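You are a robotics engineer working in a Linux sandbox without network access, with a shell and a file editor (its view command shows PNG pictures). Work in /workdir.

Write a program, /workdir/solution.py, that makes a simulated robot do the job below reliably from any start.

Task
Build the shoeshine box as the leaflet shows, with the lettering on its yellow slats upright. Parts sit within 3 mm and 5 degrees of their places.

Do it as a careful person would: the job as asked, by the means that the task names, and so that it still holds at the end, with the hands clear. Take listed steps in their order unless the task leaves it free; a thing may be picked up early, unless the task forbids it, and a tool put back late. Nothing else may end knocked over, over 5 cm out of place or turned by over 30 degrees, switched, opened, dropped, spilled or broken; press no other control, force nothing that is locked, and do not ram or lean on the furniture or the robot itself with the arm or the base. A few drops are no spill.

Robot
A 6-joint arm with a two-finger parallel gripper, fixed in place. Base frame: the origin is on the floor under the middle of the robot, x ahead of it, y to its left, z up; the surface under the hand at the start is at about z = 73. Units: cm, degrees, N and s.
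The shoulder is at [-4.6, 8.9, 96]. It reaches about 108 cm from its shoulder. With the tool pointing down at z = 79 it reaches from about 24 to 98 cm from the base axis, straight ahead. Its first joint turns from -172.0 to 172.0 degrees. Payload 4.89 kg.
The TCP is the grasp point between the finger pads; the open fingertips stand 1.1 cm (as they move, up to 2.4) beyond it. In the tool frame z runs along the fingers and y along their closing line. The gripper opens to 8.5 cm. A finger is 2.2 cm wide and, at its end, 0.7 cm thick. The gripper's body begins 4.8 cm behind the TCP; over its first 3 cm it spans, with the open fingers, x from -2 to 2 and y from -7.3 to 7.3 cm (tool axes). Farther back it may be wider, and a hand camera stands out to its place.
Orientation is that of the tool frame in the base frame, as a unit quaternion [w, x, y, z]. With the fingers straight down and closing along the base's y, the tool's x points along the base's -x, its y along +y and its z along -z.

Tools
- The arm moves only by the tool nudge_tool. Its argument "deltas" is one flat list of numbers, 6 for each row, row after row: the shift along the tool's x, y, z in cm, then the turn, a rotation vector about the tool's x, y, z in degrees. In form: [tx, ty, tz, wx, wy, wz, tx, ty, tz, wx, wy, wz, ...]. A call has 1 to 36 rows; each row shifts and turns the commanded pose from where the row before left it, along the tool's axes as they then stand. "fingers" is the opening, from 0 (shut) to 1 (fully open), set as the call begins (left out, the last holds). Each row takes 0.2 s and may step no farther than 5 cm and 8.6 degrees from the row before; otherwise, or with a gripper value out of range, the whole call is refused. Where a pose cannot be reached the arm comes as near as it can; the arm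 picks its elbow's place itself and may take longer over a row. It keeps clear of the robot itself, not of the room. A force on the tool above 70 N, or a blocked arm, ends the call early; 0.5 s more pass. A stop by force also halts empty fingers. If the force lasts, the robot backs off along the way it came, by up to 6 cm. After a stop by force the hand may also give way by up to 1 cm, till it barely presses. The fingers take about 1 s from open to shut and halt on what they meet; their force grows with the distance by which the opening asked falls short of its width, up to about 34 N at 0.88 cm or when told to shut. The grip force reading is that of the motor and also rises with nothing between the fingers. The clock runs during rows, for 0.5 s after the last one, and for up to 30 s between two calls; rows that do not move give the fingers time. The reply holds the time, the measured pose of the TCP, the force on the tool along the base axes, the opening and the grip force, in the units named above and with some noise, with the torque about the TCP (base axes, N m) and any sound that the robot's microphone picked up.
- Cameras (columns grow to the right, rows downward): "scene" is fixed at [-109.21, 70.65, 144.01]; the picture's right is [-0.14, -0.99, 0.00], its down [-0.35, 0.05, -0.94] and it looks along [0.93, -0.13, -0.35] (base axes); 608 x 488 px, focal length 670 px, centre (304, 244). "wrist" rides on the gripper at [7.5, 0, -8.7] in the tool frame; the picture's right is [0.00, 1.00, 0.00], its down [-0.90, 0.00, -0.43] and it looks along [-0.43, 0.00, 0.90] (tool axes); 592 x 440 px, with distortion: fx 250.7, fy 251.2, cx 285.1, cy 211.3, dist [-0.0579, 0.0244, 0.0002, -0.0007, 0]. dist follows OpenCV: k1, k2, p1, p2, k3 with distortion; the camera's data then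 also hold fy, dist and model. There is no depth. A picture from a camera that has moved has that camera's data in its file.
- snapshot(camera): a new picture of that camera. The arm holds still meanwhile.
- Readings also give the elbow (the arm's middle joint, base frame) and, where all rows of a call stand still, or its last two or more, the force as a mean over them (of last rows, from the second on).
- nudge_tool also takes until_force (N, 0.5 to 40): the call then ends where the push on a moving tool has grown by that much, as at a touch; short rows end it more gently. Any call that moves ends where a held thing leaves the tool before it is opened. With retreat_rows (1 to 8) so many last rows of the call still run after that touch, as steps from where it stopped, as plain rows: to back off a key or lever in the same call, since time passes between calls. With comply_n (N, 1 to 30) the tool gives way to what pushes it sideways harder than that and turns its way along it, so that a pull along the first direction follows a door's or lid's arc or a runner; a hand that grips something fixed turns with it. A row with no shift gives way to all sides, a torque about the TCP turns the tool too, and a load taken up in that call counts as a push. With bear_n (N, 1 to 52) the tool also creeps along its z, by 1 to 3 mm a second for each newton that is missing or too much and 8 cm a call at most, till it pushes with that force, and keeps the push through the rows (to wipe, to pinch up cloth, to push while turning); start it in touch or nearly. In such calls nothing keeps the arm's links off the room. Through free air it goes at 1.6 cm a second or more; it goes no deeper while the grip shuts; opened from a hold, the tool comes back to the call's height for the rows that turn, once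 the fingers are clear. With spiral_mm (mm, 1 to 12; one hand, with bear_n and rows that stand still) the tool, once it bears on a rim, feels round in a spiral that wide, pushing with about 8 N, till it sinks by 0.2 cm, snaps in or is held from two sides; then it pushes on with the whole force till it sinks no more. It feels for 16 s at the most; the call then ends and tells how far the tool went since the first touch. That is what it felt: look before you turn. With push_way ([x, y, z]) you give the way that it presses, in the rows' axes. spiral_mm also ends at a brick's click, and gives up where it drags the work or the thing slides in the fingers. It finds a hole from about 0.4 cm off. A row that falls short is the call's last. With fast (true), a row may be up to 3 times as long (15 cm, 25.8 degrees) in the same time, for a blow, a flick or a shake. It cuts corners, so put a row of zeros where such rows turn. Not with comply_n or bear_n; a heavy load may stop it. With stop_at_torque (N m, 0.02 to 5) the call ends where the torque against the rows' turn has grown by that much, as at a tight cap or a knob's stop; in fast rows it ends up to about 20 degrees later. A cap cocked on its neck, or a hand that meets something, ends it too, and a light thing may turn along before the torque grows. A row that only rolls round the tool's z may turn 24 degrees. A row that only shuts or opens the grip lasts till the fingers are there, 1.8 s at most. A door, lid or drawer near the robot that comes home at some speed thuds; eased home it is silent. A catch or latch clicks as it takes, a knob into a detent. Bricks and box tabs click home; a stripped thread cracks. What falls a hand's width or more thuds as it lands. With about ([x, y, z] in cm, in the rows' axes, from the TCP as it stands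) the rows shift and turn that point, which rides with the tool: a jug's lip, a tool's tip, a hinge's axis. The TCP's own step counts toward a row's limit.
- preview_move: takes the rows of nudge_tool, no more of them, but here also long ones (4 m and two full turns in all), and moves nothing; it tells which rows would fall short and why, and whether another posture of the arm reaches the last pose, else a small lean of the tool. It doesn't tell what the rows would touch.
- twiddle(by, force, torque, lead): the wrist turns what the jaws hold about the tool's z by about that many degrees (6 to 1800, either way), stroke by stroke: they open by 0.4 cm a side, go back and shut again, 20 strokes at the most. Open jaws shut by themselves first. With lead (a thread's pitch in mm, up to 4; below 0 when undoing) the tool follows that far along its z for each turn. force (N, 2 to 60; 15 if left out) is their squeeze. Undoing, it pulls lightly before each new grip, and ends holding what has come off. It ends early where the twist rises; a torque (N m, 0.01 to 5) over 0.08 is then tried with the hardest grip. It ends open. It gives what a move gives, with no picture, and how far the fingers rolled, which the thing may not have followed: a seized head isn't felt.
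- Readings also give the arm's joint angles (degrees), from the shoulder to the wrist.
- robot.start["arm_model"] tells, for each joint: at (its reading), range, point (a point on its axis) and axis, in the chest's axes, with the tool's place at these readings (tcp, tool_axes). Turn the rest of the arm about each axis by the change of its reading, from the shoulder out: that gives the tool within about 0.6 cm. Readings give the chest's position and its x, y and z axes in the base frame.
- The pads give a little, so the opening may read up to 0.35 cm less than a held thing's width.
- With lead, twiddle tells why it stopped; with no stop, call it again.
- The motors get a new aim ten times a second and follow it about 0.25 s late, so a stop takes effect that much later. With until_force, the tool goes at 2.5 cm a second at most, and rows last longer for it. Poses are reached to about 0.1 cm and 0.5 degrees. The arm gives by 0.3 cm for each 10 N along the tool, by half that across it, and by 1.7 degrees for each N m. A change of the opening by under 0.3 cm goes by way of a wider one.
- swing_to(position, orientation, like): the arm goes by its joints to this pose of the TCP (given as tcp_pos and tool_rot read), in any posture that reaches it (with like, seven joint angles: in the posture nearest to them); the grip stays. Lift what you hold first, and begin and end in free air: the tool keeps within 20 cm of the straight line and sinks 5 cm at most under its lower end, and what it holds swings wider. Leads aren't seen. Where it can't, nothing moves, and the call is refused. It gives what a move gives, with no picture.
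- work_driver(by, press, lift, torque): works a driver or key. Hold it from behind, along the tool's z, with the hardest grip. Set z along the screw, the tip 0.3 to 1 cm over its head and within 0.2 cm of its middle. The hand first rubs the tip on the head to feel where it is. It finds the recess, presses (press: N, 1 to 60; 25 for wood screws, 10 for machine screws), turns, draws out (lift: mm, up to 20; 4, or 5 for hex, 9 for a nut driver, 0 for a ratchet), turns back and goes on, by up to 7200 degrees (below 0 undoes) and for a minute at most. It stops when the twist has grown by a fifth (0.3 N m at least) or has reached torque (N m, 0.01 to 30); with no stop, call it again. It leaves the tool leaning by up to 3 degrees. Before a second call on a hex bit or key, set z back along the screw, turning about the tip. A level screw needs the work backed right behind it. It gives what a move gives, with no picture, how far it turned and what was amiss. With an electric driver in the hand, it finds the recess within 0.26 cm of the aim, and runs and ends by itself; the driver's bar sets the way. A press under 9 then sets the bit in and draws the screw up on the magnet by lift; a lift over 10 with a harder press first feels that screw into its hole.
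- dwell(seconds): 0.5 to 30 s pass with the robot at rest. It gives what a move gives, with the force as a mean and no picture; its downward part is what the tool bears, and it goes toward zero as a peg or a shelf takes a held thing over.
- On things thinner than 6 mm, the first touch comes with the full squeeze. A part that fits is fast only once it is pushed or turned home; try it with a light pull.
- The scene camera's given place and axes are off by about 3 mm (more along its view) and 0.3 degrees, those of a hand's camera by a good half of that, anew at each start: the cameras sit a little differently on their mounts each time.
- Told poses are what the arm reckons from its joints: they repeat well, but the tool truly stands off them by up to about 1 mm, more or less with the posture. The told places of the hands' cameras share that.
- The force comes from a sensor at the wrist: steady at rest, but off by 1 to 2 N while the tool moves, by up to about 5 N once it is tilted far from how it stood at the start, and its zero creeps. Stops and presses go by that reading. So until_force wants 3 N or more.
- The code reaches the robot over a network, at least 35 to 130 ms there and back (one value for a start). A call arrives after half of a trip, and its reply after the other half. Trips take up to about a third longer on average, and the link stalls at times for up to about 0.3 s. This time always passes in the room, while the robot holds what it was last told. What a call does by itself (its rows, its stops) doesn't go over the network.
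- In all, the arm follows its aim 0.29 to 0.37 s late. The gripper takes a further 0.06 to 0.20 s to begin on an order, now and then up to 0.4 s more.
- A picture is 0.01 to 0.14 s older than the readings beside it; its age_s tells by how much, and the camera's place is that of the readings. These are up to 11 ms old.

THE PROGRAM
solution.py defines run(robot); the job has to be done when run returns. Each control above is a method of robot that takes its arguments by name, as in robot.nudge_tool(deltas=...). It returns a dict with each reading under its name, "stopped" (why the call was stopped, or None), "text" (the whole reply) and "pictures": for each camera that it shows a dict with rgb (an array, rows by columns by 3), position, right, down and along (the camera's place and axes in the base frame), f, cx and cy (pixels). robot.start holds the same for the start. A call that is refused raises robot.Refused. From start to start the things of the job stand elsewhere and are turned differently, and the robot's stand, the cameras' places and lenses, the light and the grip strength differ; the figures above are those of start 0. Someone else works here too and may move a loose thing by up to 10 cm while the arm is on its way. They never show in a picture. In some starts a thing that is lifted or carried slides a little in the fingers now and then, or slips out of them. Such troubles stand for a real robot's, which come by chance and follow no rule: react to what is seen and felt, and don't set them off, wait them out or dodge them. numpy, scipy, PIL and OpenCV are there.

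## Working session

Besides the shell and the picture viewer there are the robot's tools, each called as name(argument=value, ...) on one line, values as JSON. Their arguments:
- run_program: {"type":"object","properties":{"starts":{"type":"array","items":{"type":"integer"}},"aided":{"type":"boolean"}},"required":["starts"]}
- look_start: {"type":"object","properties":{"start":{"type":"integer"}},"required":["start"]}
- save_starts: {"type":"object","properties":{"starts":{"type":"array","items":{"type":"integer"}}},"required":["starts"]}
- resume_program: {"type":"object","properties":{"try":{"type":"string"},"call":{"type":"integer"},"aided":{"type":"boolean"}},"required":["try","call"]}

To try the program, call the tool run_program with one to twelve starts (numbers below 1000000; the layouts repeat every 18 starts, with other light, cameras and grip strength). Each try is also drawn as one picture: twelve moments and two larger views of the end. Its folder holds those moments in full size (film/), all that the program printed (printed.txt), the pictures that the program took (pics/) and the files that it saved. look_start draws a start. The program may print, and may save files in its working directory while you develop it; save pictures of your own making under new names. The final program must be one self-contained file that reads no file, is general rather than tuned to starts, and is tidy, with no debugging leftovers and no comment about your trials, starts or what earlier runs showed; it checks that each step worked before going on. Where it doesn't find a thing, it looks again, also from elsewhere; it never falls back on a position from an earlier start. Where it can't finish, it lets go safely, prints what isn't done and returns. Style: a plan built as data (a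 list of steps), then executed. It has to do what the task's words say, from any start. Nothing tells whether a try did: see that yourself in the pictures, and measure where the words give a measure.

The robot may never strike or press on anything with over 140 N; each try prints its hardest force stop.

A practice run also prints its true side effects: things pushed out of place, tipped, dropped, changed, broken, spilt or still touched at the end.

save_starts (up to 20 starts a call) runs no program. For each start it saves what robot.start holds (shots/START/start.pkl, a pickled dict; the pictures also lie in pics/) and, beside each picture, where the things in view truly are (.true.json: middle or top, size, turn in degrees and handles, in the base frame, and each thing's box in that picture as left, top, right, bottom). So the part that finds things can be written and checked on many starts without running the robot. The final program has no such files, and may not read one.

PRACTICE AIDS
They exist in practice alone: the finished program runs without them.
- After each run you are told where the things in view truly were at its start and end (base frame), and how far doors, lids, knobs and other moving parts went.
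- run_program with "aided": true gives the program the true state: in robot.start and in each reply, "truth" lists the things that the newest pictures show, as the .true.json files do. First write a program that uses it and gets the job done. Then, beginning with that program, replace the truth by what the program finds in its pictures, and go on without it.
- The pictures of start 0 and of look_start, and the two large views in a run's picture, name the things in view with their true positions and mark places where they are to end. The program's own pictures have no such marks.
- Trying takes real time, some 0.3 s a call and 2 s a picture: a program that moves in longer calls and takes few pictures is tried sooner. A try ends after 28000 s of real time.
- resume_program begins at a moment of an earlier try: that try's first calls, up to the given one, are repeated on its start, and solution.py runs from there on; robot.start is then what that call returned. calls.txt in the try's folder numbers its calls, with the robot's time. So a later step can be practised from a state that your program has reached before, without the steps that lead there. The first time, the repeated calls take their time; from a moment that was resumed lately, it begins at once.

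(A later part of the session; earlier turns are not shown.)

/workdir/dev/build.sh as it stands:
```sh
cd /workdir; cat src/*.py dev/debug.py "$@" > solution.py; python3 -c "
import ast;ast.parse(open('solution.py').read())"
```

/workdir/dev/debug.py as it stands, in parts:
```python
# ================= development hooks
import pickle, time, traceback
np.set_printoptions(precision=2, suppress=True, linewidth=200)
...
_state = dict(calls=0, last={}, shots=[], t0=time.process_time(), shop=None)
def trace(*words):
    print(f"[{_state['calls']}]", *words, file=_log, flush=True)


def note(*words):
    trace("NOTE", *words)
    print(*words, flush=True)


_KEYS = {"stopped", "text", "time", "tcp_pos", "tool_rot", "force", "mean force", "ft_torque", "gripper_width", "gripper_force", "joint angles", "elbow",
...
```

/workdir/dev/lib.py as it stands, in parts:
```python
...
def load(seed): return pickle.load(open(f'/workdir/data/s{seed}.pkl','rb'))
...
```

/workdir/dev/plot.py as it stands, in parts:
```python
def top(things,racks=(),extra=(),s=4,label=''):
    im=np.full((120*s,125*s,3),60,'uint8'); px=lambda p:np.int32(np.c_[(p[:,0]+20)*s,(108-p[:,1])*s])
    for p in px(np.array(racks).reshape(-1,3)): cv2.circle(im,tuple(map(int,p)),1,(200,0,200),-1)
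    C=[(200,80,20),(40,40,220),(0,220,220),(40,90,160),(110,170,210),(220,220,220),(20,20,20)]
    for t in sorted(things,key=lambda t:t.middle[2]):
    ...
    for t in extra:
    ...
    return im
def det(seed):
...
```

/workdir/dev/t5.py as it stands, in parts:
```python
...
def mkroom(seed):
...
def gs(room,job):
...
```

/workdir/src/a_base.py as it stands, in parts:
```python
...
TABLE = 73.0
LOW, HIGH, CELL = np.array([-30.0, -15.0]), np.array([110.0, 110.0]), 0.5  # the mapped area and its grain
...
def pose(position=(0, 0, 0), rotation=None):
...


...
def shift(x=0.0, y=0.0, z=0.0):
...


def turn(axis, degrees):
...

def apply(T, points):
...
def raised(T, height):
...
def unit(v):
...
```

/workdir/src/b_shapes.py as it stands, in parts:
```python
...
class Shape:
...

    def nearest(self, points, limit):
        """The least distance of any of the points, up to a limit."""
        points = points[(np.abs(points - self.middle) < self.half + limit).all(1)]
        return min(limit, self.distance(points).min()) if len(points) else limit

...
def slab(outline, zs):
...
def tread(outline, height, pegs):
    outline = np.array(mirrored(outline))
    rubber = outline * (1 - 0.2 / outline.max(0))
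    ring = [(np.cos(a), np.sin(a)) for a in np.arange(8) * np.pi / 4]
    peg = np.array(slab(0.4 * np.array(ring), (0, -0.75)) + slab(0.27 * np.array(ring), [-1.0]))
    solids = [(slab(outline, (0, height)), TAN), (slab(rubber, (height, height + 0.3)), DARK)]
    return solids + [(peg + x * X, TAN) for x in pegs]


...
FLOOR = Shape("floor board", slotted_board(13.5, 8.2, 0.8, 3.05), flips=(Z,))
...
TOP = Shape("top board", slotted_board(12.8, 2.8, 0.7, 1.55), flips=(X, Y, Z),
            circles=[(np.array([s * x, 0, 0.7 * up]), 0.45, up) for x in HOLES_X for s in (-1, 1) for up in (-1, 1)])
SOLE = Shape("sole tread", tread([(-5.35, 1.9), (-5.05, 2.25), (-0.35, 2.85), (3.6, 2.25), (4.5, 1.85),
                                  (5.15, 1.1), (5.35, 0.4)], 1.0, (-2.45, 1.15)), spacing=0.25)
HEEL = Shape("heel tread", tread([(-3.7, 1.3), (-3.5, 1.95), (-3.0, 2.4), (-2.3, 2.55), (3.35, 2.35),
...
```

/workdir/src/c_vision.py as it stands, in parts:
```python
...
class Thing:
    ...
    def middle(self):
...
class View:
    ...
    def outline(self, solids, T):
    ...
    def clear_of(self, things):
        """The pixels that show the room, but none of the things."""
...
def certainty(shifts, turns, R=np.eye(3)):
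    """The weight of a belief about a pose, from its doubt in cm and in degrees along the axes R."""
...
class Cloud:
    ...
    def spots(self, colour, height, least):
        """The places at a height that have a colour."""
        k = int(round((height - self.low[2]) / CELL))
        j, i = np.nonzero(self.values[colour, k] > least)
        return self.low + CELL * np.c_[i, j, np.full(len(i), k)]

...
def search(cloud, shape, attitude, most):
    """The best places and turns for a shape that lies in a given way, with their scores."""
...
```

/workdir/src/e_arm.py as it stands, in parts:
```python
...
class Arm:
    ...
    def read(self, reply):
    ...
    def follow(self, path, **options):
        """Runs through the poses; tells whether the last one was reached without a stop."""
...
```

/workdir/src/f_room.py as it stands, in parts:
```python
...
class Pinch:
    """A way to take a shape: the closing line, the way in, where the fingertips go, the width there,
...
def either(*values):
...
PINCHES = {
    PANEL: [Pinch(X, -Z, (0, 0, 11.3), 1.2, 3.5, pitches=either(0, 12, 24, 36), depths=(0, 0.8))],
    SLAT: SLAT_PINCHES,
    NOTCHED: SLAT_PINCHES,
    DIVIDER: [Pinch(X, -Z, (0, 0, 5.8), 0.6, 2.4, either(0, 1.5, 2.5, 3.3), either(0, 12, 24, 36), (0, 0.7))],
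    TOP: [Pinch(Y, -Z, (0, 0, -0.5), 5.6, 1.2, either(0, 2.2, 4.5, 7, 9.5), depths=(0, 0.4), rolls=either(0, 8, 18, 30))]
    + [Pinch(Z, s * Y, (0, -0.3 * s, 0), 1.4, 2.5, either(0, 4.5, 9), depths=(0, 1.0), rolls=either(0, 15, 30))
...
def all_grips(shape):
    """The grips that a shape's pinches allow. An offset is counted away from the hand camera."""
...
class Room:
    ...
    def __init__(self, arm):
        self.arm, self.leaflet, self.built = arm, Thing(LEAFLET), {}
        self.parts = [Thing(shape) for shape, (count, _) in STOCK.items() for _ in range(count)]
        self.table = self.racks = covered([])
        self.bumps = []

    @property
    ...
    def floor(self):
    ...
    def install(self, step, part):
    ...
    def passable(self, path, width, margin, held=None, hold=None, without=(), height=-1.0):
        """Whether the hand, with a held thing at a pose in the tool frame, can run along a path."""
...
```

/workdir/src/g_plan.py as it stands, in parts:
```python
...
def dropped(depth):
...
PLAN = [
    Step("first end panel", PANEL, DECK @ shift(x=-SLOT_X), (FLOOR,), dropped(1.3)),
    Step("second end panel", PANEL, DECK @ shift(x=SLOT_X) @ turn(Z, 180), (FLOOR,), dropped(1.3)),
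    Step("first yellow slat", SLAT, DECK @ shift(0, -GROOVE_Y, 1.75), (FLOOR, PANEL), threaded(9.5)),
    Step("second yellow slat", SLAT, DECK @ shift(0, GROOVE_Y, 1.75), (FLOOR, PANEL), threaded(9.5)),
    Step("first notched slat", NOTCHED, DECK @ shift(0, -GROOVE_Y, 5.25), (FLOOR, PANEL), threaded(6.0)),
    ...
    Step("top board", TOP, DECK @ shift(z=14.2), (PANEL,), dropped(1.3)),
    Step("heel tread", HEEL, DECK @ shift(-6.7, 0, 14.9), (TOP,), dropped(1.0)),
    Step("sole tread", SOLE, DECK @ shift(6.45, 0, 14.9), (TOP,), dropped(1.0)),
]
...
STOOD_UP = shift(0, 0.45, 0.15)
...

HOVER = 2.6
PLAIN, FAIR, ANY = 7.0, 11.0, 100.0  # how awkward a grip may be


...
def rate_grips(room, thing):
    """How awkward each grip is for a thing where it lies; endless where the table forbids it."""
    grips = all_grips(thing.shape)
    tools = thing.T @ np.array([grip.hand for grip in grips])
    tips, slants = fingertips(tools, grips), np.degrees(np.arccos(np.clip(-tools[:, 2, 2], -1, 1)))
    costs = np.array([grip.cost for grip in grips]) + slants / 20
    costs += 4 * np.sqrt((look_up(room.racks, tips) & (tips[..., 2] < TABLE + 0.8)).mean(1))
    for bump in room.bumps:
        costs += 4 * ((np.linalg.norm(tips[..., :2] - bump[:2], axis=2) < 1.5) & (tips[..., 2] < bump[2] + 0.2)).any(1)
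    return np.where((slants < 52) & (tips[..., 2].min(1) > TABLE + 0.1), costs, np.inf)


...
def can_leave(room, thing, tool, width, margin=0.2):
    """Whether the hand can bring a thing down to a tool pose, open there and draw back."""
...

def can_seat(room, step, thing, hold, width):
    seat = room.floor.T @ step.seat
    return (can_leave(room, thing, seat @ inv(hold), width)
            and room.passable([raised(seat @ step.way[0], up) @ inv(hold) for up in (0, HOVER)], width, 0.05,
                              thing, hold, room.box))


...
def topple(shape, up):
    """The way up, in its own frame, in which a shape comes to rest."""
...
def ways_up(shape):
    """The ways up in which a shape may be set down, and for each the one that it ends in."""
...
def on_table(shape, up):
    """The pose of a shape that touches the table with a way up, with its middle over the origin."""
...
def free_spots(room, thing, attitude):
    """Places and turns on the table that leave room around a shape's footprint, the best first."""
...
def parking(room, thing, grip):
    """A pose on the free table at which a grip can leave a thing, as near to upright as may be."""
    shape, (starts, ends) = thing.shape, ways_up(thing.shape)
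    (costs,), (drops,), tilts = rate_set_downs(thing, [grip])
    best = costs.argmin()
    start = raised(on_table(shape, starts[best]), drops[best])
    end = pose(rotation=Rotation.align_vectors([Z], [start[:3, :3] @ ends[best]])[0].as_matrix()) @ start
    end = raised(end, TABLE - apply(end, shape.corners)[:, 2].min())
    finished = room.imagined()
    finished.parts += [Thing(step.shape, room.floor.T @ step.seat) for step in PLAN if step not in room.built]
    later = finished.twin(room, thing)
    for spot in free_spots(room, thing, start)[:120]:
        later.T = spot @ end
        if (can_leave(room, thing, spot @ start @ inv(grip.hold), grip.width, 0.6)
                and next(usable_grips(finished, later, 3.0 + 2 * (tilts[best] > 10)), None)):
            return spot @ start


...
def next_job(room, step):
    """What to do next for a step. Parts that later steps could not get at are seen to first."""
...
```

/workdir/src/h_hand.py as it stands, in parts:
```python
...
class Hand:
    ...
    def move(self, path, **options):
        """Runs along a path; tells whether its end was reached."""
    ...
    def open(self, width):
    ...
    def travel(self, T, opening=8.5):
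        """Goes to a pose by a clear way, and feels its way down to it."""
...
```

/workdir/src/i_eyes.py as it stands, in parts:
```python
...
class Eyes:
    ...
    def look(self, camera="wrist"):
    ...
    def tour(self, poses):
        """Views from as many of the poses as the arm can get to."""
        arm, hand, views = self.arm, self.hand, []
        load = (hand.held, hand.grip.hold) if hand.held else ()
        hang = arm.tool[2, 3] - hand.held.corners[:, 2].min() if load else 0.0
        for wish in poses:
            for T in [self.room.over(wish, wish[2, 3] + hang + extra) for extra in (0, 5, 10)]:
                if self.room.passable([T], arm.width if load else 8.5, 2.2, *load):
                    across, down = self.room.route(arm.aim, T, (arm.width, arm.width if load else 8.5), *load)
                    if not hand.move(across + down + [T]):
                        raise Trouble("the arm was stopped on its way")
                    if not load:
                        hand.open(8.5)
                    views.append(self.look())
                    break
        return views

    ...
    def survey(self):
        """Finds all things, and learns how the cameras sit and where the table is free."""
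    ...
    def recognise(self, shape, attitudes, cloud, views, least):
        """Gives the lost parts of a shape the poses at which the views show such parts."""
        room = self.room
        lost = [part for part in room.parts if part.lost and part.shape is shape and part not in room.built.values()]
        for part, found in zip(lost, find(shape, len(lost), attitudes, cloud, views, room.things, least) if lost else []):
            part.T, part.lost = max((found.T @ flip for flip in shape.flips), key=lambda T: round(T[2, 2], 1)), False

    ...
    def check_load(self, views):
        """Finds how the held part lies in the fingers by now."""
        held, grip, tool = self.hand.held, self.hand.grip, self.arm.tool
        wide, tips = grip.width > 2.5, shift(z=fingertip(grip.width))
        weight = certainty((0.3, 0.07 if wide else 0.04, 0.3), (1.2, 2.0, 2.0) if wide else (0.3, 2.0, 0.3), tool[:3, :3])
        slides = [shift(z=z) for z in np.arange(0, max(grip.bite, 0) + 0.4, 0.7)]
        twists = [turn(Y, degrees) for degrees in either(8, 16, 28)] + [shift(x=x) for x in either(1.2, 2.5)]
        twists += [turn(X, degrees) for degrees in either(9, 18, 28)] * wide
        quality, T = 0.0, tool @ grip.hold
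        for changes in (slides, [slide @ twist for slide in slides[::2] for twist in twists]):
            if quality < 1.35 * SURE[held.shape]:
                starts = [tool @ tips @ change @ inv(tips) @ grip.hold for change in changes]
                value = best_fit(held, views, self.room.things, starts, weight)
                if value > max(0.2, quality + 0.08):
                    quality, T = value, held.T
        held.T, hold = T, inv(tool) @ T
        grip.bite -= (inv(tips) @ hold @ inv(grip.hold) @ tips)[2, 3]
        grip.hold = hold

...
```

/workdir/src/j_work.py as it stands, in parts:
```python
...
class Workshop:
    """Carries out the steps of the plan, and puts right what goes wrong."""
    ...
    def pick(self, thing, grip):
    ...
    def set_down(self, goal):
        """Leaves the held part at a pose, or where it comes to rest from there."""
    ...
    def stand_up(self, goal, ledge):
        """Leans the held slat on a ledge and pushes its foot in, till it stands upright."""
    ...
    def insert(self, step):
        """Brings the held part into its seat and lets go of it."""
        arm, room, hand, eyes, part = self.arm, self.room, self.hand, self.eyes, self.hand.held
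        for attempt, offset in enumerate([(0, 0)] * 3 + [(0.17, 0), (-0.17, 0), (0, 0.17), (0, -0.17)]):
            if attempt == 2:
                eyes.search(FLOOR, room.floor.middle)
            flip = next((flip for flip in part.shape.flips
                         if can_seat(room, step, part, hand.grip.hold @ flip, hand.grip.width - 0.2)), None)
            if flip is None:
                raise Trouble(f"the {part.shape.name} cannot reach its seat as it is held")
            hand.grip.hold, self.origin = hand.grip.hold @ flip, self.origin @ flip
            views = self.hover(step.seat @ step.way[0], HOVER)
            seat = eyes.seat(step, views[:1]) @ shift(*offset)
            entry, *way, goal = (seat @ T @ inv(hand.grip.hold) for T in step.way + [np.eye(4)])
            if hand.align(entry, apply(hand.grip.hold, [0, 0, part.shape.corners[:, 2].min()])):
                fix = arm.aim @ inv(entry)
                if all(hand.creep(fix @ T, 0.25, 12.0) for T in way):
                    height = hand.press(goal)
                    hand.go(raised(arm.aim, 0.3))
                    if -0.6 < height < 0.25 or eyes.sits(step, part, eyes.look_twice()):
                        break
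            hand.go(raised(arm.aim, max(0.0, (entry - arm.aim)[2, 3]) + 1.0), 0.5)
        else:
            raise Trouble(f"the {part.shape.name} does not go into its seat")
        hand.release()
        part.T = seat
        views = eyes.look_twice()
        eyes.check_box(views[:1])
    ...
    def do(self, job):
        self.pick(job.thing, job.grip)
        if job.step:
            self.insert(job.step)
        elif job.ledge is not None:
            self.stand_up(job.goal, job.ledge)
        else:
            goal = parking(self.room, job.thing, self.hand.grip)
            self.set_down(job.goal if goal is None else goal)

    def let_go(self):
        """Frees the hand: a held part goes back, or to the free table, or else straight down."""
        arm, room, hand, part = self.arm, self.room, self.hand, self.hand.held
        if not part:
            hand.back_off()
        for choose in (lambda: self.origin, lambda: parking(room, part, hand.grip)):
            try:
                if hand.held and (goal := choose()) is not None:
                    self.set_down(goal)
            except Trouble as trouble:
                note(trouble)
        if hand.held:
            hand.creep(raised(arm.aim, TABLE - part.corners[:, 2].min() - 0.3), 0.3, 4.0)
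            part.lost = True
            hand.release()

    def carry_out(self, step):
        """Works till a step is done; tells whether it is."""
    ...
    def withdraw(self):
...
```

```bash
cd /workdir && cat > dev/ed.py <<'EOF'
def sub(f,a,b):
    f='/workdir/src/'+f if not f.startswith(('/','dev')) else f
    s=open(f).read(); assert s.count(a)==1,(f,s.count(a),a); open(f,'w').write(s.replace(a,b))
EOF
python3 - <<'EOF'
exec(open('dev/ed.py').read())
sub('b_shapes.py','(1 - 0.2 / outline.max(0))','(1 - 0.24 / outline.max(0))')
sub('b_shapes.py','(0, -0.75)) + slab(0.27 * np.array(ring), [-1.0])','(0, -0.85)) + slab(0.27 * np.array(ring), [-1.1])')
sub('b_shapes.py','(-2.45, 1.15)','(-2.6, 1.0)')
sub('g_plan.py','shift(-6.7, 0, 14.9), (TOP,), dropped(1.0)','shift(-6.7, 0, 14.9), (TOP,), dropped(1.1)')
sub('g_plan.py','shift(6.45, 0, 14.9), (TOP,), dropped(1.0)','shift(6.6, 0, 14.9), (TOP,), dropped(1.1)')
sub('i_eyes.py','certainty((0.3, 0.07 if wide else 0.04, 0.3), (1.2, 2.0, 2.0) if wide else (0.3, 2.0, 0.3), tool[:3, :3])','certainty((0.3, 0.012, 0.3), (2.0, 2.0, 2.0) if wide else (0.3, 2.0, 0.3), tool[:3, :3])')
sub('i_eyes.py','''                    views.append(self.look())
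''','''                    views.append(self.look())
                    views[-1].clear = views[-1].clear_of(load[:1])
''')
sub('c_vision.py','''        k = int(round((height - self.low[2]) / CELL))
''','''        k = min(int(round((height - self.low[2]) / CELL)), self.count[2] - 1)
''')
sub('g_plan.py','''def can_seat(room, step, thing, hold, width):
    seat = room.floor.T @ step.seat
    return (can_leave(room, thing, seat @ inv(hold), width)
''','''def can_seat(room, step, thing, hold, width, short=0.1):
    """Whether the hand can bring a thing to its seat, or to so far short of it."""
    seat = room.floor.T @ step.seat
    return (can_leave(room, thing, raised(seat, short) @ inv(hold), width)
''')
sub('g_plan.py','''    costs = np.array([grip.cost for grip in grips]) + slants / 20
''','''    costs = np.array([grip.cost + 1.5 * room.failed.count(grip) for grip in grips]) + slants / 20
''')
sub('f_room.py','''        self.bumps = []
''','''        self.bumps, self.failed = [], []
''')
sub('f_room.py','''Pinch(Y, -Z, (0, 0, -0.5), 5.6, 1.2, either(0, 2.2, 4.5, 7, 9.5), depths=(0, 0.4), rolls=either(0, 8, 18, 30))]''',
'''Pinch(Y, -Z, (0, 0, -1.5), 5.6, 2.2, either(0, 2.2, 4.5, 7, 9.5), depths=(0, 1.0, 1.4),
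                rolls=either(0, 8, 18, 30))]''')
sub('j_work.py','''        for attempt, offset in enumerate([(0, 0)] * 3 + [(0.17, 0), (-0.17, 0), (0, 0.17), (0, -0.17)]):
            if attempt == 2:
                eyes.search(FLOOR, room.floor.middle)
''','''        for offset in OFFSETS:
''')
sub('j_work.py','hand.grip.hold @ flip, hand.grip.width - 0.2)), None)','hand.grip.hold @ flip, hand.grip.width - 0.2, 0.55)), None)')
sub('j_work.py','-0.6 < height < 0.25','-0.6 < height < 0.55')
sub('g_plan.py','''HOVER = 2.6
''','''HOVER = 2.6
OFFSETS = [(0, 0), (0, 0), (0.17, 0), (-0.17, 0), (0, 0.17), (0, -0.17)]  # where a seat is felt for
''')
sub('j_work.py','''        self.pick(job.thing, job.grip)
        if job.step:
            self.insert(job.step)
        elif job.ledge is not None:
            self.stand_up(job.goal, job.ledge)
        else:
            goal = parking(self.room, job.thing, self.hand.grip)
            self.set_down(job.goal if goal is None else goal)
''','''        try:
            self.pick(job.thing, job.grip)
            if job.step:
                self.insert(job.step)
            elif job.ledge is not None:
                self.stand_up(job.goal, job.ledge)
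            else:
                goal = parking(self.room, job.thing, self.hand.grip)
                self.set_down(job.goal if goal is None else goal)
        except Trouble:
            if not job.thing.lost:
                self.room.failed.append(job.grip)
            raise
''')
EOF
grep -n "1.6\b" src/d_scene.py | head; python3 - <<'EOF'
exec(open('/workdir/dev/lib.py').read())
for sh in PINCHES: print(sh.name,len(all_grips(sh)))
EOF
(python3 dev/t5.py 4 18 19 20 21 23 24 25 26 > /tmp/a.txt & python3 dev/t5.py 27 28 29 30 31 32 33 34 35 > /tmp/b.txt; wait); cat /tmp/a.txt /tmp/b.txt
```

```text
11:    PANEL: (2, [lying(1.6)]),
17:    SOLE: (1, [lying(1.0), lying(1.6)]),
18:    HEEL: (1, [lying(1.0), lying(1.6)]),
end panel 84
yellow slat 11232
notched slat 11232
divider 588
top board 8670
sole tread 3252
heel tread 7824
4 13s 0.0 0.0 0.0 0.0 0.0 1.6 2.3 2.3 0.0 0.8 0.1 1.0
18 12s [lean yellow slat 1.8 at [14.  0.]] [park yellow slat 0.8 tilt 0] 0.0 0.0 0.0 0.0 0.0 0.0 2.3 2.3 0.0 0.8 0.1 0.2
19 10s 0.0 0.0 0.0 0.0 0.0 0.0 2.3 2.3 0.0 1.0 2.5 0.2
20 9s 0.0 0.0 0.6 0.0 0.0 0.0 2.3 2.3 0.0 2.5 0.1 0.1
21 18s [park sole tread 7.8 tilt 10] 0.0 0.0 0.0 0.0 0.0 0.0 2.3 2.3 0.1 3.3 3.5 0.5
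23 11s [park sole tread 5.4 tilt 20] 0.0 0.0 0.0 5.2 0.0 0.0 2.3 2.3 0.0 1.6 2.5 1.0
24 8s [lean yellow slat 1.8 at [ 0. -8.]] 0.0 0.0 0.8 0.1 2.0 0.0 2.3 2.3 0.0 1.4 0.1 0.1
25 9s [lean notched slat 9.6 at [-6. -8.]] 0.0 0.0 1.2 0.0 2.8 0.0 2.3 2.3 0.0 0.8 0.4 0.1
26 12s [lean yellow slat 0.0 at [-0.  8.]] 0.0 0.0 0.8 5.8 0.0 0.0 2.3 2.3 0.0 0.8 1.6 0.1
27 17s [lean yellow slat 1.0 at [-0. -8.]] 0.0 0.0 0.8 0.0 0.0 0.0 2.3 2.3 0.0 2.9 4.1 0.2
28 10s 0.0 0.0 0.0 0.0 0.0 0.0 2.3 2.4 0.0 0.8 0.5 0.1
29 10s 0.0 0.0 0.0 0.1 0.0 0.0 2.3 2.3 0.0 0.8 0.1 0.1
30 12s [lean notched slat 2.1 at [0. 8.]] 0.0 0.0 0.0 0.0 2.8 0.0 2.3 2.3 0.0 0.8 1.7 0.2
31 8s 0.0 0.0 0.0 0.0 0.0 0.0 2.3 2.3 0.0 1.1 0.1 0.0
32 9s 0.0 0.0 0.1 0.0 0.0 0.0 2.3 2.3 0.0 2.9 0.1 0.0
33 13s [lean notched slat 2.4 at [-0.  8.]] 0.0 0.0 0.0 0.0 2.8 0.0 2.3 2.3 0.0 2.4 2.9 0.1
34 8s 0.0 0.0 0.0 2.0 0.0 0.0 2.3 2.3 0.0 1.0 0.1 0.1
35 10s 0.0 0.0 0.1 0.0 0.0 0.0 2.3 2.3 0.0 0.8 0.5 1.7
```

```bash
cd /workdir && python3 - <<'EOF'
exec(open('dev/ed.py').read())
sub('f_room.py','''Pinch(Y, -Z, (0, 0, -1.5), 5.6, 2.2, either(0, 2.2, 4.5, 7, 9.5), depths=(0, 1.0, 1.4),''',
'''Pinch(Y, -Z, (0, 0, -1.1), 5.6, 1.8, either(0, 2.2, 4.5, 7, 9.5), depths=(0, 0.6, 1.0),''')
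EOF
cat > dev/t7.py <<'EOF'
__name__='x'
exec(open('/workdir/dev/t5.py').read())
def play2(room,step):
    out=[]
    for k in range(7):
        try: job=next_job(room,step)
        except Trouble as e: out.append('FAIL'); break
        th=job.thing; c=gs(room,job)
        if job.step: out.append(c); break
        th.moves+=1
        if job.ledge is not None: th.T=job.ledge@STOOD_UP@(np.eye(4) if job.goal[2,2]>0 else turn(X,180)); out.append(f'[lean {th.shape.name[:5]} {c} up {th.T[2,2]:.0f}]')
        else:
            up=topple(th.shape,job.goal[2,:3]); R=Rotation.align_vectors([Z],[job.goal[:3,:3]@up])[0].as_matrix()
            m=apply(job.goal,th.shape.middle); T=pose(m,R)@pose(-m)@job.goal; th.T=raised(T,TABLE-apply(T,th.shape.corners)[:,2].min())
            out.append(f'[park {th.shape.name[:5]} {c} w{job.grip.width} {np.degrees(np.arccos(job.goal[2,2])):.0f}>{np.degrees(np.arccos(th.T[2,2])):.0f}]')
    else: out.append('LOOP')
    return out
seed=int(sys.argv[1]); rng=np.random.default_rng(seed)
for idx in map(int,sys.argv[2:]):
    step=PLAN[idx]; sh=step.shape
    ends=np.unique(ways_up(sh)[1].round(1)+0.0,axis=0); seen=[]
    for up in ends:
        up=topple(sh,unit(up))
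        if any(np.linalg.norm(up-f[:3,:3]@o)<0.25 for o in seen for f in sh.flips+[np.diag([1,-1,1,1])]): continue
        seen.append(up)
        room=mkroom(seed)
        for s in PLAN[:idx]: room.install(s,next(p for p in room.loose if p.shape is s.shape))
        th=next(p for p in room.loose if p.shape is sh)
        for p in room.loose:
            if p.shape is sh and p is not th: p.lost=True
        att=on_table(sh,up); spots=free_spots(room,th,att); th.T=spots[rng.integers(min(len(spots),60))]@att
        t0=time.time(); print(sh.name,up.round(2),*play2(room,step),f'{time.time()-t0:.0f}s',flush=True)
EOF
(python3 dev/t7.py 20 11 9 3 > /tmp/a.txt 2>&1 & python3 dev/t7.py 20 10 5 8 1 > /tmp/b.txt 2>&1; wait); cat /tmp/a.txt /tmp/b.txt
```

```text
sole tread [-1.  0.  0.] [park sole  0.0 w5.7 80>15] 0.7 1s
sole tread [-0.26  0.    0.97] 0.8 0s
sole tread [-0.15 -0.99  0.  ] [park sole  0.4 w1.3 70>25] 1.8 0s
sole tread [-0.06 -0.42  0.91] 1.9 0s
sole tread [ 0.  0. -1.] [park sole  7.2 w5.7 90>90] 6.7 0s
sole tread [0. 0. 1.] 0.0 0s
sole tread [1. 0. 0.] 6.8 0s
top board [-1.  0.  0.] FAIL 2s
top board [ 0. -1.  0.] FAIL 28s
top board [ 0.  0. -1.] FAIL 1s
yellow slat [-1.  0.  0.] FAIL 3s
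yellow slat [ 0. -1.  0.] [lean yello 0.8 up 1] 2.8 1s
yellow slat [ 0.  0. -1.] [park yello 0.0 w0.8 160>90] [lean yello 0.8 up 1] 2.8 2s
yellow slat [0. 0. 1.] 0.0 1s
heel tread [-1.  0.  0.] [park heel  0.0 w5.0 70>0] 0.0 14s
heel tread [-0.04 -1.    0.  ] [park heel  0.1 w1.9000000000000001 60>25] 1.3 1s
heel tread [ 0.   -0.43  0.9 ] 1.9 0s
heel tread [ 0.  0. -1.] [park heel  5.4 w7.4 100>90] 6.9 1s
heel tread [0. 0. 1.] 0.0 0s
heel tread [0.4  0.   0.92] 1.2 0s
heel tread [1. 0. 0.] [park heel  0.0 w5.0 70>23] 1.8 0s
notched slat [-1.  0.  0.] FAIL 4s
notched slat [ 0. -1.  0.] [lean notch 0.8 up 1] 2.8 3s
notched slat [ 0.  0. -1.] [park notch 0.0 w0.8 170>90] [lean notch 0.8 up 1] 2.8 2s
notched slat [0. 0. 1.] 0.0 1s
divider [-1.  0.  0.] FAIL 0s
divider [-0.01 -0.97  0.26] 6.5 0s
divider [ 0.  0. -1.] FAIL 0s
divider [0. 0. 1.] 0.0 0s
end panel [-1.  0.  0.] FAIL 2s
end panel [ 0. -1.  0.] FAIL 1s
end panel [ 0.   -0.79 -0.61] FAIL 1s
end panel [ 0.  0. -1.] FAIL 1s
end panel [0. 0. 1.] 0.0 1s
end panel [1. 0. 0.] FAIL 1s
```

```bash
cd /workdir && python3 - <<'EOF'
exec(open('dev/ed.py').read())
sub('b_shapes.py','''    def nearest(self, points, limit):''','''    def upmost(self, T):
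        """Of the poses that look the same as this one, the one that is most nearly upright."""
        return max((T @ flip for flip in self.flips), key=lambda T: round(T[2, 2], 1))

    def nearest(self, points, limit):''')
sub('i_eyes.py','max((found.T @ flip for flip in shape.flips), key=lambda T: round(T[2, 2], 1)), False','shape.upmost(found.T), False')
sub('g_plan.py','end = raised(end, TABLE - apply(end, shape.corners)[:, 2].min())','end = shape.upmost(raised(end, TABLE - apply(end, shape.corners)[:, 2].min()))')
sub('dev/t7.py','''th.T=raised(T,TABLE-apply(T,th.shape.corners)[:,2].min())''','''th.T=th.shape.upmost(raised(T,TABLE-apply(T,th.shape.corners)[:,2].min()))''')
sub('dev/t7.py','''@att\n''','''@att; th.T=sh.upmost(th.T)\n''')
sub('j_work.py','''            except Trouble as trouble:
                note(f"{step.name}: {trouble}")''','''            except Exception as trouble:
                note(f"{step.name}: {trouble}")''')
sub('j_work.py','''                break
    except Trouble as trouble:
        note(trouble)
    shop.withdraw()''','''                break
    except Exception as trouble:
        note(trouble)
    shop.withdraw()''')
sub('dev/debug.py','''def note(*words):
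    trace("NOTE", *words)
''','''def note(*words):
    trace("NOTE", *words)
    if sys.exc_info()[0] not in (None, Trouble):
        trace(traceback.format_exc())
''')
sub('dev/debug.py','import pickle, time, traceback','import pickle, time, traceback, sys')
sub('dev/debug.py','''    print(*words, flush=True)
''','''    if _state.get("talk", True):
        print(*words, flush=True)
''')
EOF
python3 dev/t7.py 20 9
cat > dev/drop.py <<'EOF'


# practice harness: lets chosen parts fall while they are carried, with no box built
class _Done(BaseException):
    pass


def _run(robot):
    shop = Workshop(robot)
    shop.eyes.survey()
    room, hand, arm = shop.room, shop.hand, shop.arm
    rng = np.random.default_rng(int(abs(robot.start["tcp_pos"][0] + room.floor.T[0, 3]) * 1e4))
    _state["talk"] = False
    dropped = set()

    def insert(self, step):
        part = hand.held
        if step in dropped:
            raise _Done
        dropped.add(step)
        hold = hand.grip.hold
        for _ in range(30):
            target = part.T @ np.eye(4)
            share = rng.uniform(0.0, 0.6)
            spot = part.middle + share * (room.floor.middle - part.middle)
            tool = pose([*spot[:2], TABLE + rng.uniform(14, 24)]) @ turn(Z, rng.uniform(-30, 30)) @ turn(rng.normal(size=3) * 0.6, 6) @ pose(-part.middle) @ arm.tool
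            if room.passable([tool], arm.width, 1.0, part, hold):
                break
        hand.travel(tool)
        trace("DROP", part.shape.name, part.middle.round(1))
        arm.follow([arm.aim], fingers=min(1, (arm.width + 0.5) / 8.5))
        arm.follow([arm.aim], fingers=0.0)
        hand.move([arm.aim] * 3)

    Workshop.insert = insert
    globals()["next_job"] = lambda room, step, inner=next_job: _only(inner, room, step)
    for index in _DROPS:
        step, first = PLAN[index], _state["calls"]
        try:
            shop.carry_out(step)
            print(step.name, "FAILED", _state["calls"] - first)
            shop.let_go()
        except _Done:
            print(step.name, "ok", _state["calls"] - first)
            shop.let_go()


def _only(inner, room, step):
    keep = PLAN[:]
    PLAN[:] = [step]
    try:
        return inner(room, step)
    finally:
        PLAN[:] = keep


_DROPS = (11, 10, 9, 4)
EOF
sh dev/build.sh dev/drop.py
```

```text
top board [-1.  0.  0.] FAIL 2s
top board [ 0. -1.  0.] [park top b 0.0 w1.4 110>0] 0.8 1s
top board [ 0.  0. -1.] 0.8 0s
```

run_program(starts=[46,47,49,50], aided=true)

```text
start 46: the program ran to its end; ended at 754 s after 403 calls; force stops 0; side effects: none; picture: runs/016_start46/film.png
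truly, at the start (base frame, cm): floor board middle [45.0, 37.6, 73.8], turned -140.0 degrees; end panel middle [53.5, 16.8, 81.4], turned -45.0 degrees; end panel middle [58.8, 11.5, 81.4], turned -45.0 degrees; yellow slat middle [33.2, 46.6, 74.7], turned 38.0 degrees; notched slat middle [19.8, 55.5, 75.2], turned 45.0 degrees; yellow slat middle [22.9, 52.3, 75.2], turned 45.0 degrees; notched slat middle [16.6, 58.7, 75.2], turned 45.0 degrees; divider middle [65.3, 30.4, 77.6], turned -45.0 degrees; divider middle [68.7, 27.0, 77.6], turned -45.0 degrees; divider middle [72.1, 23.6, 77.6], turned -45.0 degrees; top board middle [13.2, 66.3, 75.1], turned 45.0 degrees; sole tread middle [38.6, 63.5, 74.5], turned -45.0 degrees; heel tread middle [37.6, 84.6, 74.5], turned -148.0 degrees
truly, at the end (base frame, cm): floor board middle [45.0, 37.6, 73.8], turned -140.0 degrees; end panel middle [53.5, 16.8, 81.4], turned -45.0 degrees; end panel middle [58.8, 11.5, 81.4], turned -45.0 degrees; yellow slat middle [33.2, 46.6, 74.8], turned 38.0 degrees; notched slat middle [20.0, 55.8, 75.2], turned 45.0 degrees; yellow slat middle [23.1, 52.4, 75.2], turned 45.0 degrees; notched slat middle [59.4, 42.1, 74.8], turned -49.0 degrees; divider middle [65.3, 30.4, 77.6], turned -45.0 degrees; divider middle [68.7, 27.0, 77.6], turned -45.0 degrees; divider middle [72.1, 23.6, 77.6], turned -45.0 degrees; top board middle [24.0, 56.9, 77.7], turned 46.0 degrees; sole tread middle [40.5, 68.3, 74.3], turned -143.0 degrees; heel tread middle [43.5, 59.0, 74.5], turned -131.0 degrees; leaflet middle [71.0, 56.4, 86.3], turned -42.0 degrees
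sole tread ok 104
heel tread ok 119
top board ok 43
first notched slat ok 79

start 47: the program ran to its end; ended at 754 s after 376 calls; force stops 0; side effects: none; picture: runs/016_start47/film.png
truly, at the start (base frame, cm): floor board middle [45.7, 32.4, 73.8], turned -147.0 degrees; end panel middle [57.0, 13.3, 81.4], turned -45.0 degrees; end panel middle [62.3, 8.0, 81.4], turned -45.0 degrees; yellow slat middle [32.4, 42.1, 74.7], turned 41.0 degrees; notched slat middle [23.3, 51.9, 75.2], turned 45.0 degrees; yellow slat middle [29.0, 48.8, 75.2], turned 45.0 degrees; notched slat middle [20.1, 55.1, 75.2], turned 45.0 degrees; divider middle [68.9, 26.9, 77.6], turned -45.0 degrees; divider middle [72.3, 23.5, 77.6], turned -45.0 degrees; divider middle [75.7, 20.1, 77.6], turned -45.0 degrees; top board middle [16.8, 62.7, 75.1], turned 45.0 degrees; sole tread middle [42.1, 60.0, 74.5], turned -45.0 degrees; heel tread middle [15.6, 77.8, 74.5], turned 77.0 degrees
truly, at the end (base frame, cm): floor board middle [45.7, 32.4, 73.8], turned -147.0 degrees; end panel middle [57.0, 13.3, 81.4], turned -45.0 degrees; end panel middle [62.3, 8.0, 81.4], turned -45.0 degrees; yellow slat middle [31.8, 42.9, 73.7], turned 44.0 degrees; notched slat middle [43.5, 41.4, 74.8], turned 33.0 degrees; yellow slat middle [29.0, 48.8, 75.2], turned 45.0 degrees; notched slat middle [20.3, 55.0, 75.3], turned 45.0 degrees; divider middle [68.9, 26.9, 77.6], turned -45.0 degrees; divider middle [72.3, 23.5, 77.6], turned -45.0 degrees; divider middle [75.7, 20.1, 77.6], turned -45.0 degrees; top board middle [19.3, 58.3, 75.1], turned 45.0 degrees; sole tread middle [58.6, 51.0, 74.2], turned -28.0 degrees; heel tread middle [41.8, 73.4,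 74.5], turned 149.0 degrees; leaflet middle [76.0, 54.2, 86.3], turned -47.0 degrees
sole tread ok 68
heel tread ok 134
top board ok 45
first notched slat ok 76

start 49: the program ran to its end; ended at 635 s after 319 calls; force stops 0; side effects: none; picture: runs/016_start49/film.png
truly, at the start (base frame, cm): floor board middle [43.4, 48.3, 73.8], turned -28.0 degrees; end panel middle [46.4, 23.9, 81.4], turned -45.0 degrees; end panel middle [51.7, 18.6, 81.4], turned -45.0 degrees; yellow slat middle [21.6, 53.3, 74.7], turned 54.0 degrees; notched slat middle [12.4, 59.9, 75.2], turned 45.0 degrees; yellow slat middle [17.9, 58.9, 75.3], turned 46.0 degrees; notched slat middle [9.5, 65.7, 75.2], turned 45.0 degrees; divider middle [58.3, 37.5, 77.6], turned -45.0 degrees; divider middle [61.7, 34.1, 77.6], turned -45.0 degrees; divider middle [65.1, 30.7, 77.6], turned -45.0 degrees; top board middle [5.5, 78.8, 74.9], turned -172.0 degrees; sole tread middle [31.5, 70.6, 74.5], turned -45.0 degrees; heel tread middle [37.8, 83.8, 74.5], turned 87.0 degrees
truly, at the end (base frame, cm): floor board middle [43.4, 48.3, 73.8], turned -28.0 degrees; end panel middle [46.4, 23.9, 81.4], turned -45.0 degrees; end panel middle [51.7, 18.6, 81.4], turned -45.0 degrees; yellow slat middle [22.9, 52.4, 73.4], turned 54.0 degrees; notched slat middle [12.8, 59.3, 75.1], turned 66.0 degrees; yellow slat middle [19.2, 57.6, 75.2], turned 49.0 degrees; notched slat middle [9.5, 65.8, 75.3], turned 45.0 degrees; divider middle [58.3, 37.5, 77.6], turned -45.0 degrees; divider middle [61.7, 34.1, 77.6], turned -45.0 degrees; divider middle [65.1, 30.7, 77.6], turned -45.0 degrees; top board middle [28.7, 61.0, 75.9], turned -164.0 degrees; sole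 tread middle [36.2, 54.9, 75.8], turned 145.0 degrees; heel tread middle [29.4, 42.2, 74.5], turned 161.0 degrees
sole tread ok 40
heel tread ok 137
top board ok 45
first notched slat ok 41

start 50: the program ran to its end; ended at 476 s after 238 calls; force stops 0; side effects: none; picture: runs/016_start50/film.png
truly, at the start (base frame, cm): floor board middle [43.8, 42.2, 73.8], turned -152.0 degrees; end panel middle [46.4, 23.9, 81.4], turned -45.0 degrees; end panel middle [51.7, 18.6, 81.4], turned -45.0 degrees; yellow slat middle [30.6, 54.9, 74.7], turned 61.0 degrees; notched slat middle [12.7, 62.5, 75.2], turned 45.0 degrees; yellow slat middle [15.9, 59.4, 75.2], turned 45.0 degrees; notched slat middle [9.5, 65.7, 75.2], turned 45.0 degrees; divider middle [58.3, 37.5, 77.6], turned -45.0 degrees; divider middle [61.7, 34.1, 77.6], turned -45.0 degrees; divider middle [65.1, 30.7, 77.6], turned -45.0 degrees; top board middle [5.4, 79.9, 74.4], turned 47.0 degrees; sole tread middle [31.5, 70.6, 74.5], turned -45.0 degrees; heel tread middle [25.9, 84.2, 74.5], turned -11.0 degrees
truly, at the end (base frame, cm): floor board middle [43.8, 42.2, 73.8], turned -152.0 degrees; end panel middle [46.4, 23.9, 81.4], turned -45.0 degrees; end panel middle [51.7, 18.6, 81.4], turned -45.0 degrees; yellow slat middle [28.8, 55.9, 73.4], turned 63.0 degrees; notched slat middle [28.7, 50.1, 74.1], turned 24.0 degrees; yellow slat middle [15.9, 59.4, 75.2], turned 45.0 degrees; notched slat middle [9.2, 65.4, 75.2], turned 45.0 degrees; divider middle [58.3, 37.5, 77.6], turned -45.0 degrees; divider middle [61.7, 34.1, 77.6], turned -45.0 degrees; divider middle [65.1, 30.7, 77.6], turned -45.0 degrees; top board middle [-1.8, 81.6, 73.7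], turned 61.0 degrees; sole tread middle [32.9, 59.8, 74.4], turned -26.0 degrees; heel tread middle [16.2, 78.0, 74.5], turned -64.0 degrees
sole tread ok 41
heel tread ok 54
top board ok 43
first notched slat ok 43
```

```bash
cd /workdir; for s in 46 47 49 50; do echo == $s; grep "DROP\|JOB\|NOTE\|found\|loose\|TRUTH y\|cpu" runs/016_start$s/log.txt | grep -v "slipped out" | sed 's/ tread//g; s/first notched slat//' | cut -c1-125; done
```

```text
== 46
[23] sole JOB insert sole [38.5 63.6 74.4] tilt 1 cost 0.0 w 5.7 7.7 slant 1 0s
[38] DROP sole [41.5 51.7 89.9]
[51]   found sole [40.4 43.9 75.8] 88 up [ 0.   -0.01 -1.  ] 0.8
[51] sole JOB park sole [40.4 43.9 75.8] tilt 0 cost 4.8 w 5.7 7.7 slant 48 0s
[54]   loose yellow slat False [(0.89, 124)] [ 0.03 -0.12  0.11] [-2.7 -3.2  0.1]
[76] sole JOB park sole [44.9 70.3 78.4] tilt 90 cost 0.0 w 5.7 7.7 slant 0 1s
[113]   found sole [40.5 68.8 74.2] -140 up [ 0.04 -0.03  1.  ] 0.8
[113] sole JOB insert sole [40.5 68.8 74.2] tilt 3 cost 0.0 w 5.7 7.7 slant 3 0s
[137] heel JOB insert heel [37.6 84.6 74.5] tilt 2 cost 0.0 w 5.0 7.0 slant 2 1s
[153] DROP heel [39.4 73.3 91.2]
[166]   loose sole False [(0.73, 176), (0.73, 183), (0.79, 186), (0.8, 197)] [ 0.12 -0.39 -0.2 ] [-1.6 -0.2 -2.9]
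[166]   found heel [46.5 78.3 74.5] 103 up [ 0. -0. -1.] 0.77
[166] heel JOB park heel [46.5 78.3 74.5] tilt 0 cost 3.6 w 7.4 8.5 slant 36 1s
[190] heel JOB park heel [39.1 76.2 75.7] tilt 78 cost 0.0 w 1.9000000000000001 3.9 slant 12 0s
[197] NOTE heel: the heel is not where it was
[207]   loose yellow slat False [(0.91, 83), (0.0, 0), (0.92, 66), (0.94, 106)] [-0.04  0.07 -0.11] [ 2.7  2.9 -0.1]
[207]   found heel [39.1 76.2 75.5] 16 up [-0.03 -1.    0.01] 0.79
[207] heel JOB park heel [39.1 76.2 75.5] tilt 90 cost 0.0 w 1.9000000000000001 3.9 slant 1 0s
[243]   found heel [43.5 59.  74.5] -131 up [0.02 0.43 0.9 ] 0.83
[243] heel JOB insert heel [43.5 59.  74.5] tilt 26 cost 0.0 w 7.4 8.5 slant 26 0s
[264] top board JOB insert top board [13.2 66.3 75.1] tilt 0 cost 0.0 w 5.6 7.6 slant 0 1s
[281] DROP top board [23.9 56.7 88.3]
[294]   loose notched slat True [(0.0, 138), (0.01, 138), (0.19, 137), (0.33, 125)] [0. 0. 0.] [ 0. -0.  0.]
[294]   loose yellow slat True [(0.13, 124), (0.35, 124), (0.01, 124), (0.0, 124)] [0. 0. 0.] [ 0. -0. -0.]
[294]   found top board [24.  56.9 77.7] 45 up [ 0. -0.  1.] 0.88
[294]   found notched slat [19.9 55.9 75.6] 45 up [ 0.03 -0.01 -1.  ] 0.74
[294]   found yellow slat [23.1 52.5 75.3] 45 up [ 0.   -0.01  1.  ] 0.83
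[294] top board JOB insert top board [24.  56.9 77.7] tilt 0 cost 1.1 w 5.6 7.6 slant 0 0s
[317]  JOB insert notched slat [16.5 58.7 75.3] tilt 0 cost 0.0 w 0.8 2.8 slant 0 1s
[333] DROP notched slat [27.9 50.2 92.3]
[346]   found notched slat [26.3 50.6 75.1] 52 up [-0.    1.    0.02] 0.87
[346]  JOB lean notched slat [26.3 50.6 75.1] tilt 89 cost 1.8 w 3.5 4.7 slant 1 1s
[381]  JOB insert notched slat [59.4 42.1 74.7] tilt 0 cost 0.8 w 0.8 2.8 slant 0 0s
[403] cpu 67 pictures 114
== 47
[23] sole JOB insert sole [42.1 59.9 74.5] tilt 1 cost 0.0 w 5.7 7.7 slant 1 0s
[38] DROP sole [43.8 45.4 91.6]
[39] TRUTH yellow slat [31.8, 42.9, 73.7] 44.0 80 off [-0.54  0.84 -1.04]
[51]   loose yellow slat True [(0.22, 71), (0.14, 124), (0.19, 124), (0.25, 124)] [0. 0. 0.] [ 0. -0.  0.]
[51]   found yellow slat [31.7 42.9 73.8] 44 up [ 0.   -1.    0.02] 0.8
[51]   found sole [44.8 52.  74.2] -30 up [ 0.   -0.01 -1.  ] 0.79
[51] sole JOB park sole [44.8 52.  74.2] tilt 1 cost 4.8 w 5.7 7.7 slant 48 0s
[55]   loose yellow slat False [(0.88, 124)] [ 0.01 -0.15 -0.1 ] [ 0.2 -0.3 -0.3]
[77] sole JOB insert sole [52.4 54.  78.5] tilt 89 cost 4.5 w 5.7 7.7 slant 46 0s
[108]   found sole [58.6 50.9 74.2] -28 up [-0.  0. -1.] 0.81
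[108] heel JOB insert heel [15.5 77.8 74.5] tilt 2 cost 0.0 w 5.0 7.0 slant 2 1s
[115] NOTE heel: the heel is not where it was
[125]   found heel [24.1 80.7 74.5] 89 up [-0.    0.44  0.9 ] 0.76
[125] heel JOB insert heel [24.1 80.7 74.5] tilt 26 cost 0.0 w 7.4 8.5 slant 26 0s
[140] DROP heel [28.3 71.3 93.1]
[153]   loose yellow slat False [(0.87, 124), (0.0, 0), (0.86, 106), (0.61, 74)] [ 0.06  0.07 -0.09] [5.2 5.7 0.5]
[153]   found heel [24.8 82.9 74.5] -97 up [ 0.  0. -1.] 0.84
[153] heel JOB park heel [24.8 82.9 74.5] tilt 0 cost 3.6 w 5.0 7.0 slant 36 0s
[157]   loose top board False [(0.78, 54)] [-0.08 -0.19  0.2 ] [-1.2  1.4  0.5]
[179] heel JOB park heel [41.7 73.6 76.7] tilt 80 cost 0.0 w 5.0 7.0 slant 10 1s
[183]   loose heel False [(0.69, 142)] [-0.39  0.35  0.06] [-4.3 -7.7 -0.8]
[183] NOTE heel: things have shifted about the heel
[192]   loose top board False [(0.94, 216), (0.76, 60), (0.91, 155), (0.92, 105)] [ 0.13  0.06 -0.21] [ 1.3 -1.2  0.7]
[192] heel JOB park heel [41.4 73.8 76.8] tilt 90 cost 4.5 w 5.0 7.0 slant 45 0s
[219] heel JOB insert heel [41.6 73.6 74.5] tilt 1 cost 0.0 w 5.0 7.0 slant 1 0s
[241] top board JOB insert top board [16.8 62.6 75.1] tilt 0 cost 0.0 w 5.6 7.6 slant 0 1s
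[259] DROP top board [18.8 60.6 94.4]
[272]   loose notched slat True [(0.15, 138), (0.4, 138), (0.05, 137), (0.06, 137)] [0. 0. 0.] [ 0. -0. -0.]
[272]   loose heel False [(0.0, 0), (0.83, 136), (0.88, 67), (0.66, 138)] [-0.07 -0.07 -0.18] [-1.1 -2.   0.4]
[272]   found top board [19.3 58.3 75.1] 45 up [ 0.   -0.55  0.83] 0.9
[272]   found notched slat [20.2 55.  75.3] 45 up [ 0.   -0.17 -0.99] 0.88
[272] top board JOB insert top board [19.3 58.3 75.1] tilt 33 cost 7.1 w 5.6 8.1 slant 34 3s
[293]  JOB insert notched slat [23.3 51.9 75.3] tilt 0 cost 0.0 w 0.8 2.8 slant 0 0s
[309] DROP notched slat [35.8 41.1 93.2]
[322]   found notched slat [36.1 40.8 73.4] 43 up [0.   1.   0.03] 0.91
[322]  JOB lean notched slat [36.1 40.8 73.4] tilt 89 cost 3.3 w 3.5 4.7 slant 1 1s
[354]  JOB insert notched slat [43.5 41.4 74.7] tilt 1 cost 0.8 w 0.8 2.8 slant 1 0s
[376] cpu 67 pictures 108
== 49
[23] sole JOB insert sole [31.5 70.6 74.5] tilt 1 cost 0.0 w 5.7 7.7 slant 1 0s
[38] DROP sole [37.8 58.6 94.6]
[51]   found sole [36.9 58.8 75.8] 98 up [0.   0.43 0.9 ] 0.76
[51] sole JOB insert sole [36.9 58.8 75.8] tilt 25 cost 1.0 w 5.7 7.9 slant 17 0s
[73] heel JOB insert heel [37.8 83.8 74.6] tilt 2 cost 0.0 w 5.0 7.0 slant 2 1s
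[89] DROP heel [39.9 69.2 91.7]
[102]   loose sole True [(0.1, 165), (0.06, 147), (0.04, 194), (0.06, 130)] [0. 0. 0.] [ 0.  0. -0.]
[102]   found sole [36.2 56.3 75.7] 142 up [0.01 0.36 0.93] 0.77
[124]   found heel [37.4 62.9 75.4] 151 up [-0.   -0.43 -0.9 ] 0.72
[124] heel JOB park heel [37.4 62.9 75.4] tilt 25 cost 3.6 w 7.4 8.5 slant 11 0s
[151] heel JOB park heel [28.4 39.2 75.6] tilt 79 cost 0.0 w 1.9000000000000001 3.9 slant 11 0s
[154]   loose heel False [(0.87, 124)] [ 0.06 -0.35 -0.17] [-9.3  0.5  0.4]
[154] NOTE heel: things have shifted about the heel
[163] heel JOB park heel [28.5 39.2 75.4] tilt 90 cost 0.0 w 1.9000000000000001 3.9 slant 1 0s
[198]   found heel [29.4 42.4 74.5] 161 up [0.01 0.45 0.89] 0.74
[198] heel JOB insert heel [29.4 42.4 74.5] tilt 27 cost 0.0 w 7.4 8.5 slant 27 0s
[218] top board JOB insert top board [ 5.4 78.8 74.9] tilt 6 cost 0.8 w 5.6 7.6 slant 6 1s
[236] DROP top board [25.1 62.7 95.5]
[237] TRUTH yellow slat [22.9, 52.4, 73.4] 54.0 90 off [ 1.26 -0.91 -1.32]
[237] TRUTH yellow slat [19.2, 57.7, 75.2] 48.0 94 off [ 1.28 -1.25 -0.03]
[249]   loose yellow slat True [(0.07, 124), (0.04, 124), (0.11, 124), (0.09, 93)] [0. 0. 0.] [-0.  0. -0.]
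[249]   loose yellow slat True [(0.02, 87), (0.11, 124), (0.06, 124), (0.07, 102)] [0. 0. 0.] [-0. -0.  0.]
[249]   loose sole False [(0.37, 194), (0.69, 187), (0.55, 84), (0.46, 132)] [-0.17 -1.3  -0.42] [ 5.1 -2.4  5.5]
[249]   found top board [28.7 60.9 75.9] 15 up [-0.04  0.05  1.  ] 0.88
[249]   found yellow slat [22.1 51.2 73.7] -125 up [-0.02 -0.99 -0.15] 0.73
[249]   found yellow slat [19.2 57.7 75.2] -132 up [ 0.01 -1.   -0.07] 0.83
[249] top board JOB insert top board [28.7 60.9 75.9] tilt 4 cost 0.8 w 5.6 7.6 slant 4 0s
[270]  JOB insert notched slat [12.4 59.9 75.2] tilt 0 cost 0.0 w 0.8 2.8 slant 0 1s
[274]   loose yellow slat False [(0.82, 82)] [ 0.03 -0.08  0.03] [-0.7 -0.8  0.7]
[285] DROP notched slat [14.9 58.9 89.1]
[298]   loose top board False [(0.89, 198), (0.88, 187), (0.88, 212), (0.88, 145)] [0.01 0.12 0.02] [-0.   0.   1.5]
[298]   loose sole False [(0.31, 46), (0.72, 130), (0.72, 186), (0.61, 114)] [ 0.08 -0.22  0.49] [ 16.7 -11.7  -2.5]
[298]   found notched slat [12.8 59.3 75.1] -114 up [-0.  1. -0.] 0.85
[298]  JOB insert notched slat [ 9.5 65.7 75.3] tilt 0 cost 0.0 w 0.8 2.8 slant 0 0s
[319] cpu 87 pictures 98
== 50
[23] sole JOB insert sole [31.6 70.7 74.5] tilt 0 cost 0.0 w 5.7 7.7 slant 0 0s
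[38] DROP sole [36.7 58.5 90.3]
[39] TRUTH yellow slat [28.8, 55.9, 73.4] 63.0 90 off [-1.79  0.86 -1.34]
[51]   loose yellow slat True [(0.01, 110), (0.03, 124), (0.02, 124), (0.09, 122)] [0. 0. 0.] [0. 0. 0.]
[51]   found yellow slat [28.8 56.  73.6] -117 up [-0.    0.99 -0.15] 0.7
[51]   found sole [32.9 59.6 74.4] -24 up [-0.23  0.14  0.96] 0.79
[51] sole JOB insert sole [32.9 59.6 74.4] tilt 15 cost 0.0 w 5.7 7.7 slant 15 0s
[73] heel JOB insert heel [26.  84.3 74.5] tilt 2 cost 0.0 w 5.0 7.0 slant 2 1s
[89] DROP heel [28.5 78.3 94.7]
[102]   found heel [14.6 77.  74.6] -114 up [-0.01 -0.53  0.85] 0.79
[102] heel JOB insert heel [14.6 77.  74.6] tilt 32 cost 1.2 w 7.4 8.5 slant 20 0s
[105]   loose notched slat False [(0.87, 137)] [-0.41 -0.35  0.07] [-0.1 -0.5  0.2]
[105] NOTE heel: things have shifted about the heel
[114] heel JOB insert heel [14.6 77.  74.7] tilt 32 cost 1.2 w 7.4 8.5 slant 20 0s
[135] top board JOB insert top board [ 5.4 80.  74.4] tilt 15 cost 2.6 w 5.6 8.1 slant 7 1s
[151] DROP top board [10.5 75.  93.8]
[164]   loose heel True [(0.13, 152), (0.16, 135), (0.07, 110), (0.17, 123)] [0. 0. 0.] [ 0. -0. -0.]
[164]   found top board [-1.8 81.6 73.7] 61 up [-0. -0.  1.] 0.88
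[164]   found heel [16.2 78.1 74.6] -64 up [0.01 0.41 0.91] 0.81
[164] top board JOB insert top board [-1.8 81.6 73.7] tilt 0 cost 1.9 w 5.6 7.6 slant 0 0s
[186]  JOB insert notched slat [12.7 62.6 75.3] tilt 0 cost 0.0 w 0.8 2.8 slant 0 1s
[203] DROP notched slat [27.3 53.1 93.8]
[216]   loose sole False [(0.79, 212), (0.82, 150), (0.79, 145), (0.74, 196)] [ 0.11  0.33 -0.05] [-10.4   4.1   0.7]
[216]   found notched slat [28.7 50.2 74.1] 24 up [-0.06  1.   -0.07] 0.9
[216]  JOB insert notched slat [ 9.1 65.5 75.3] tilt 0 cost 0.0 w 0.8 2.8 slant 0 0s
[238] cpu 39 pictures 69
```

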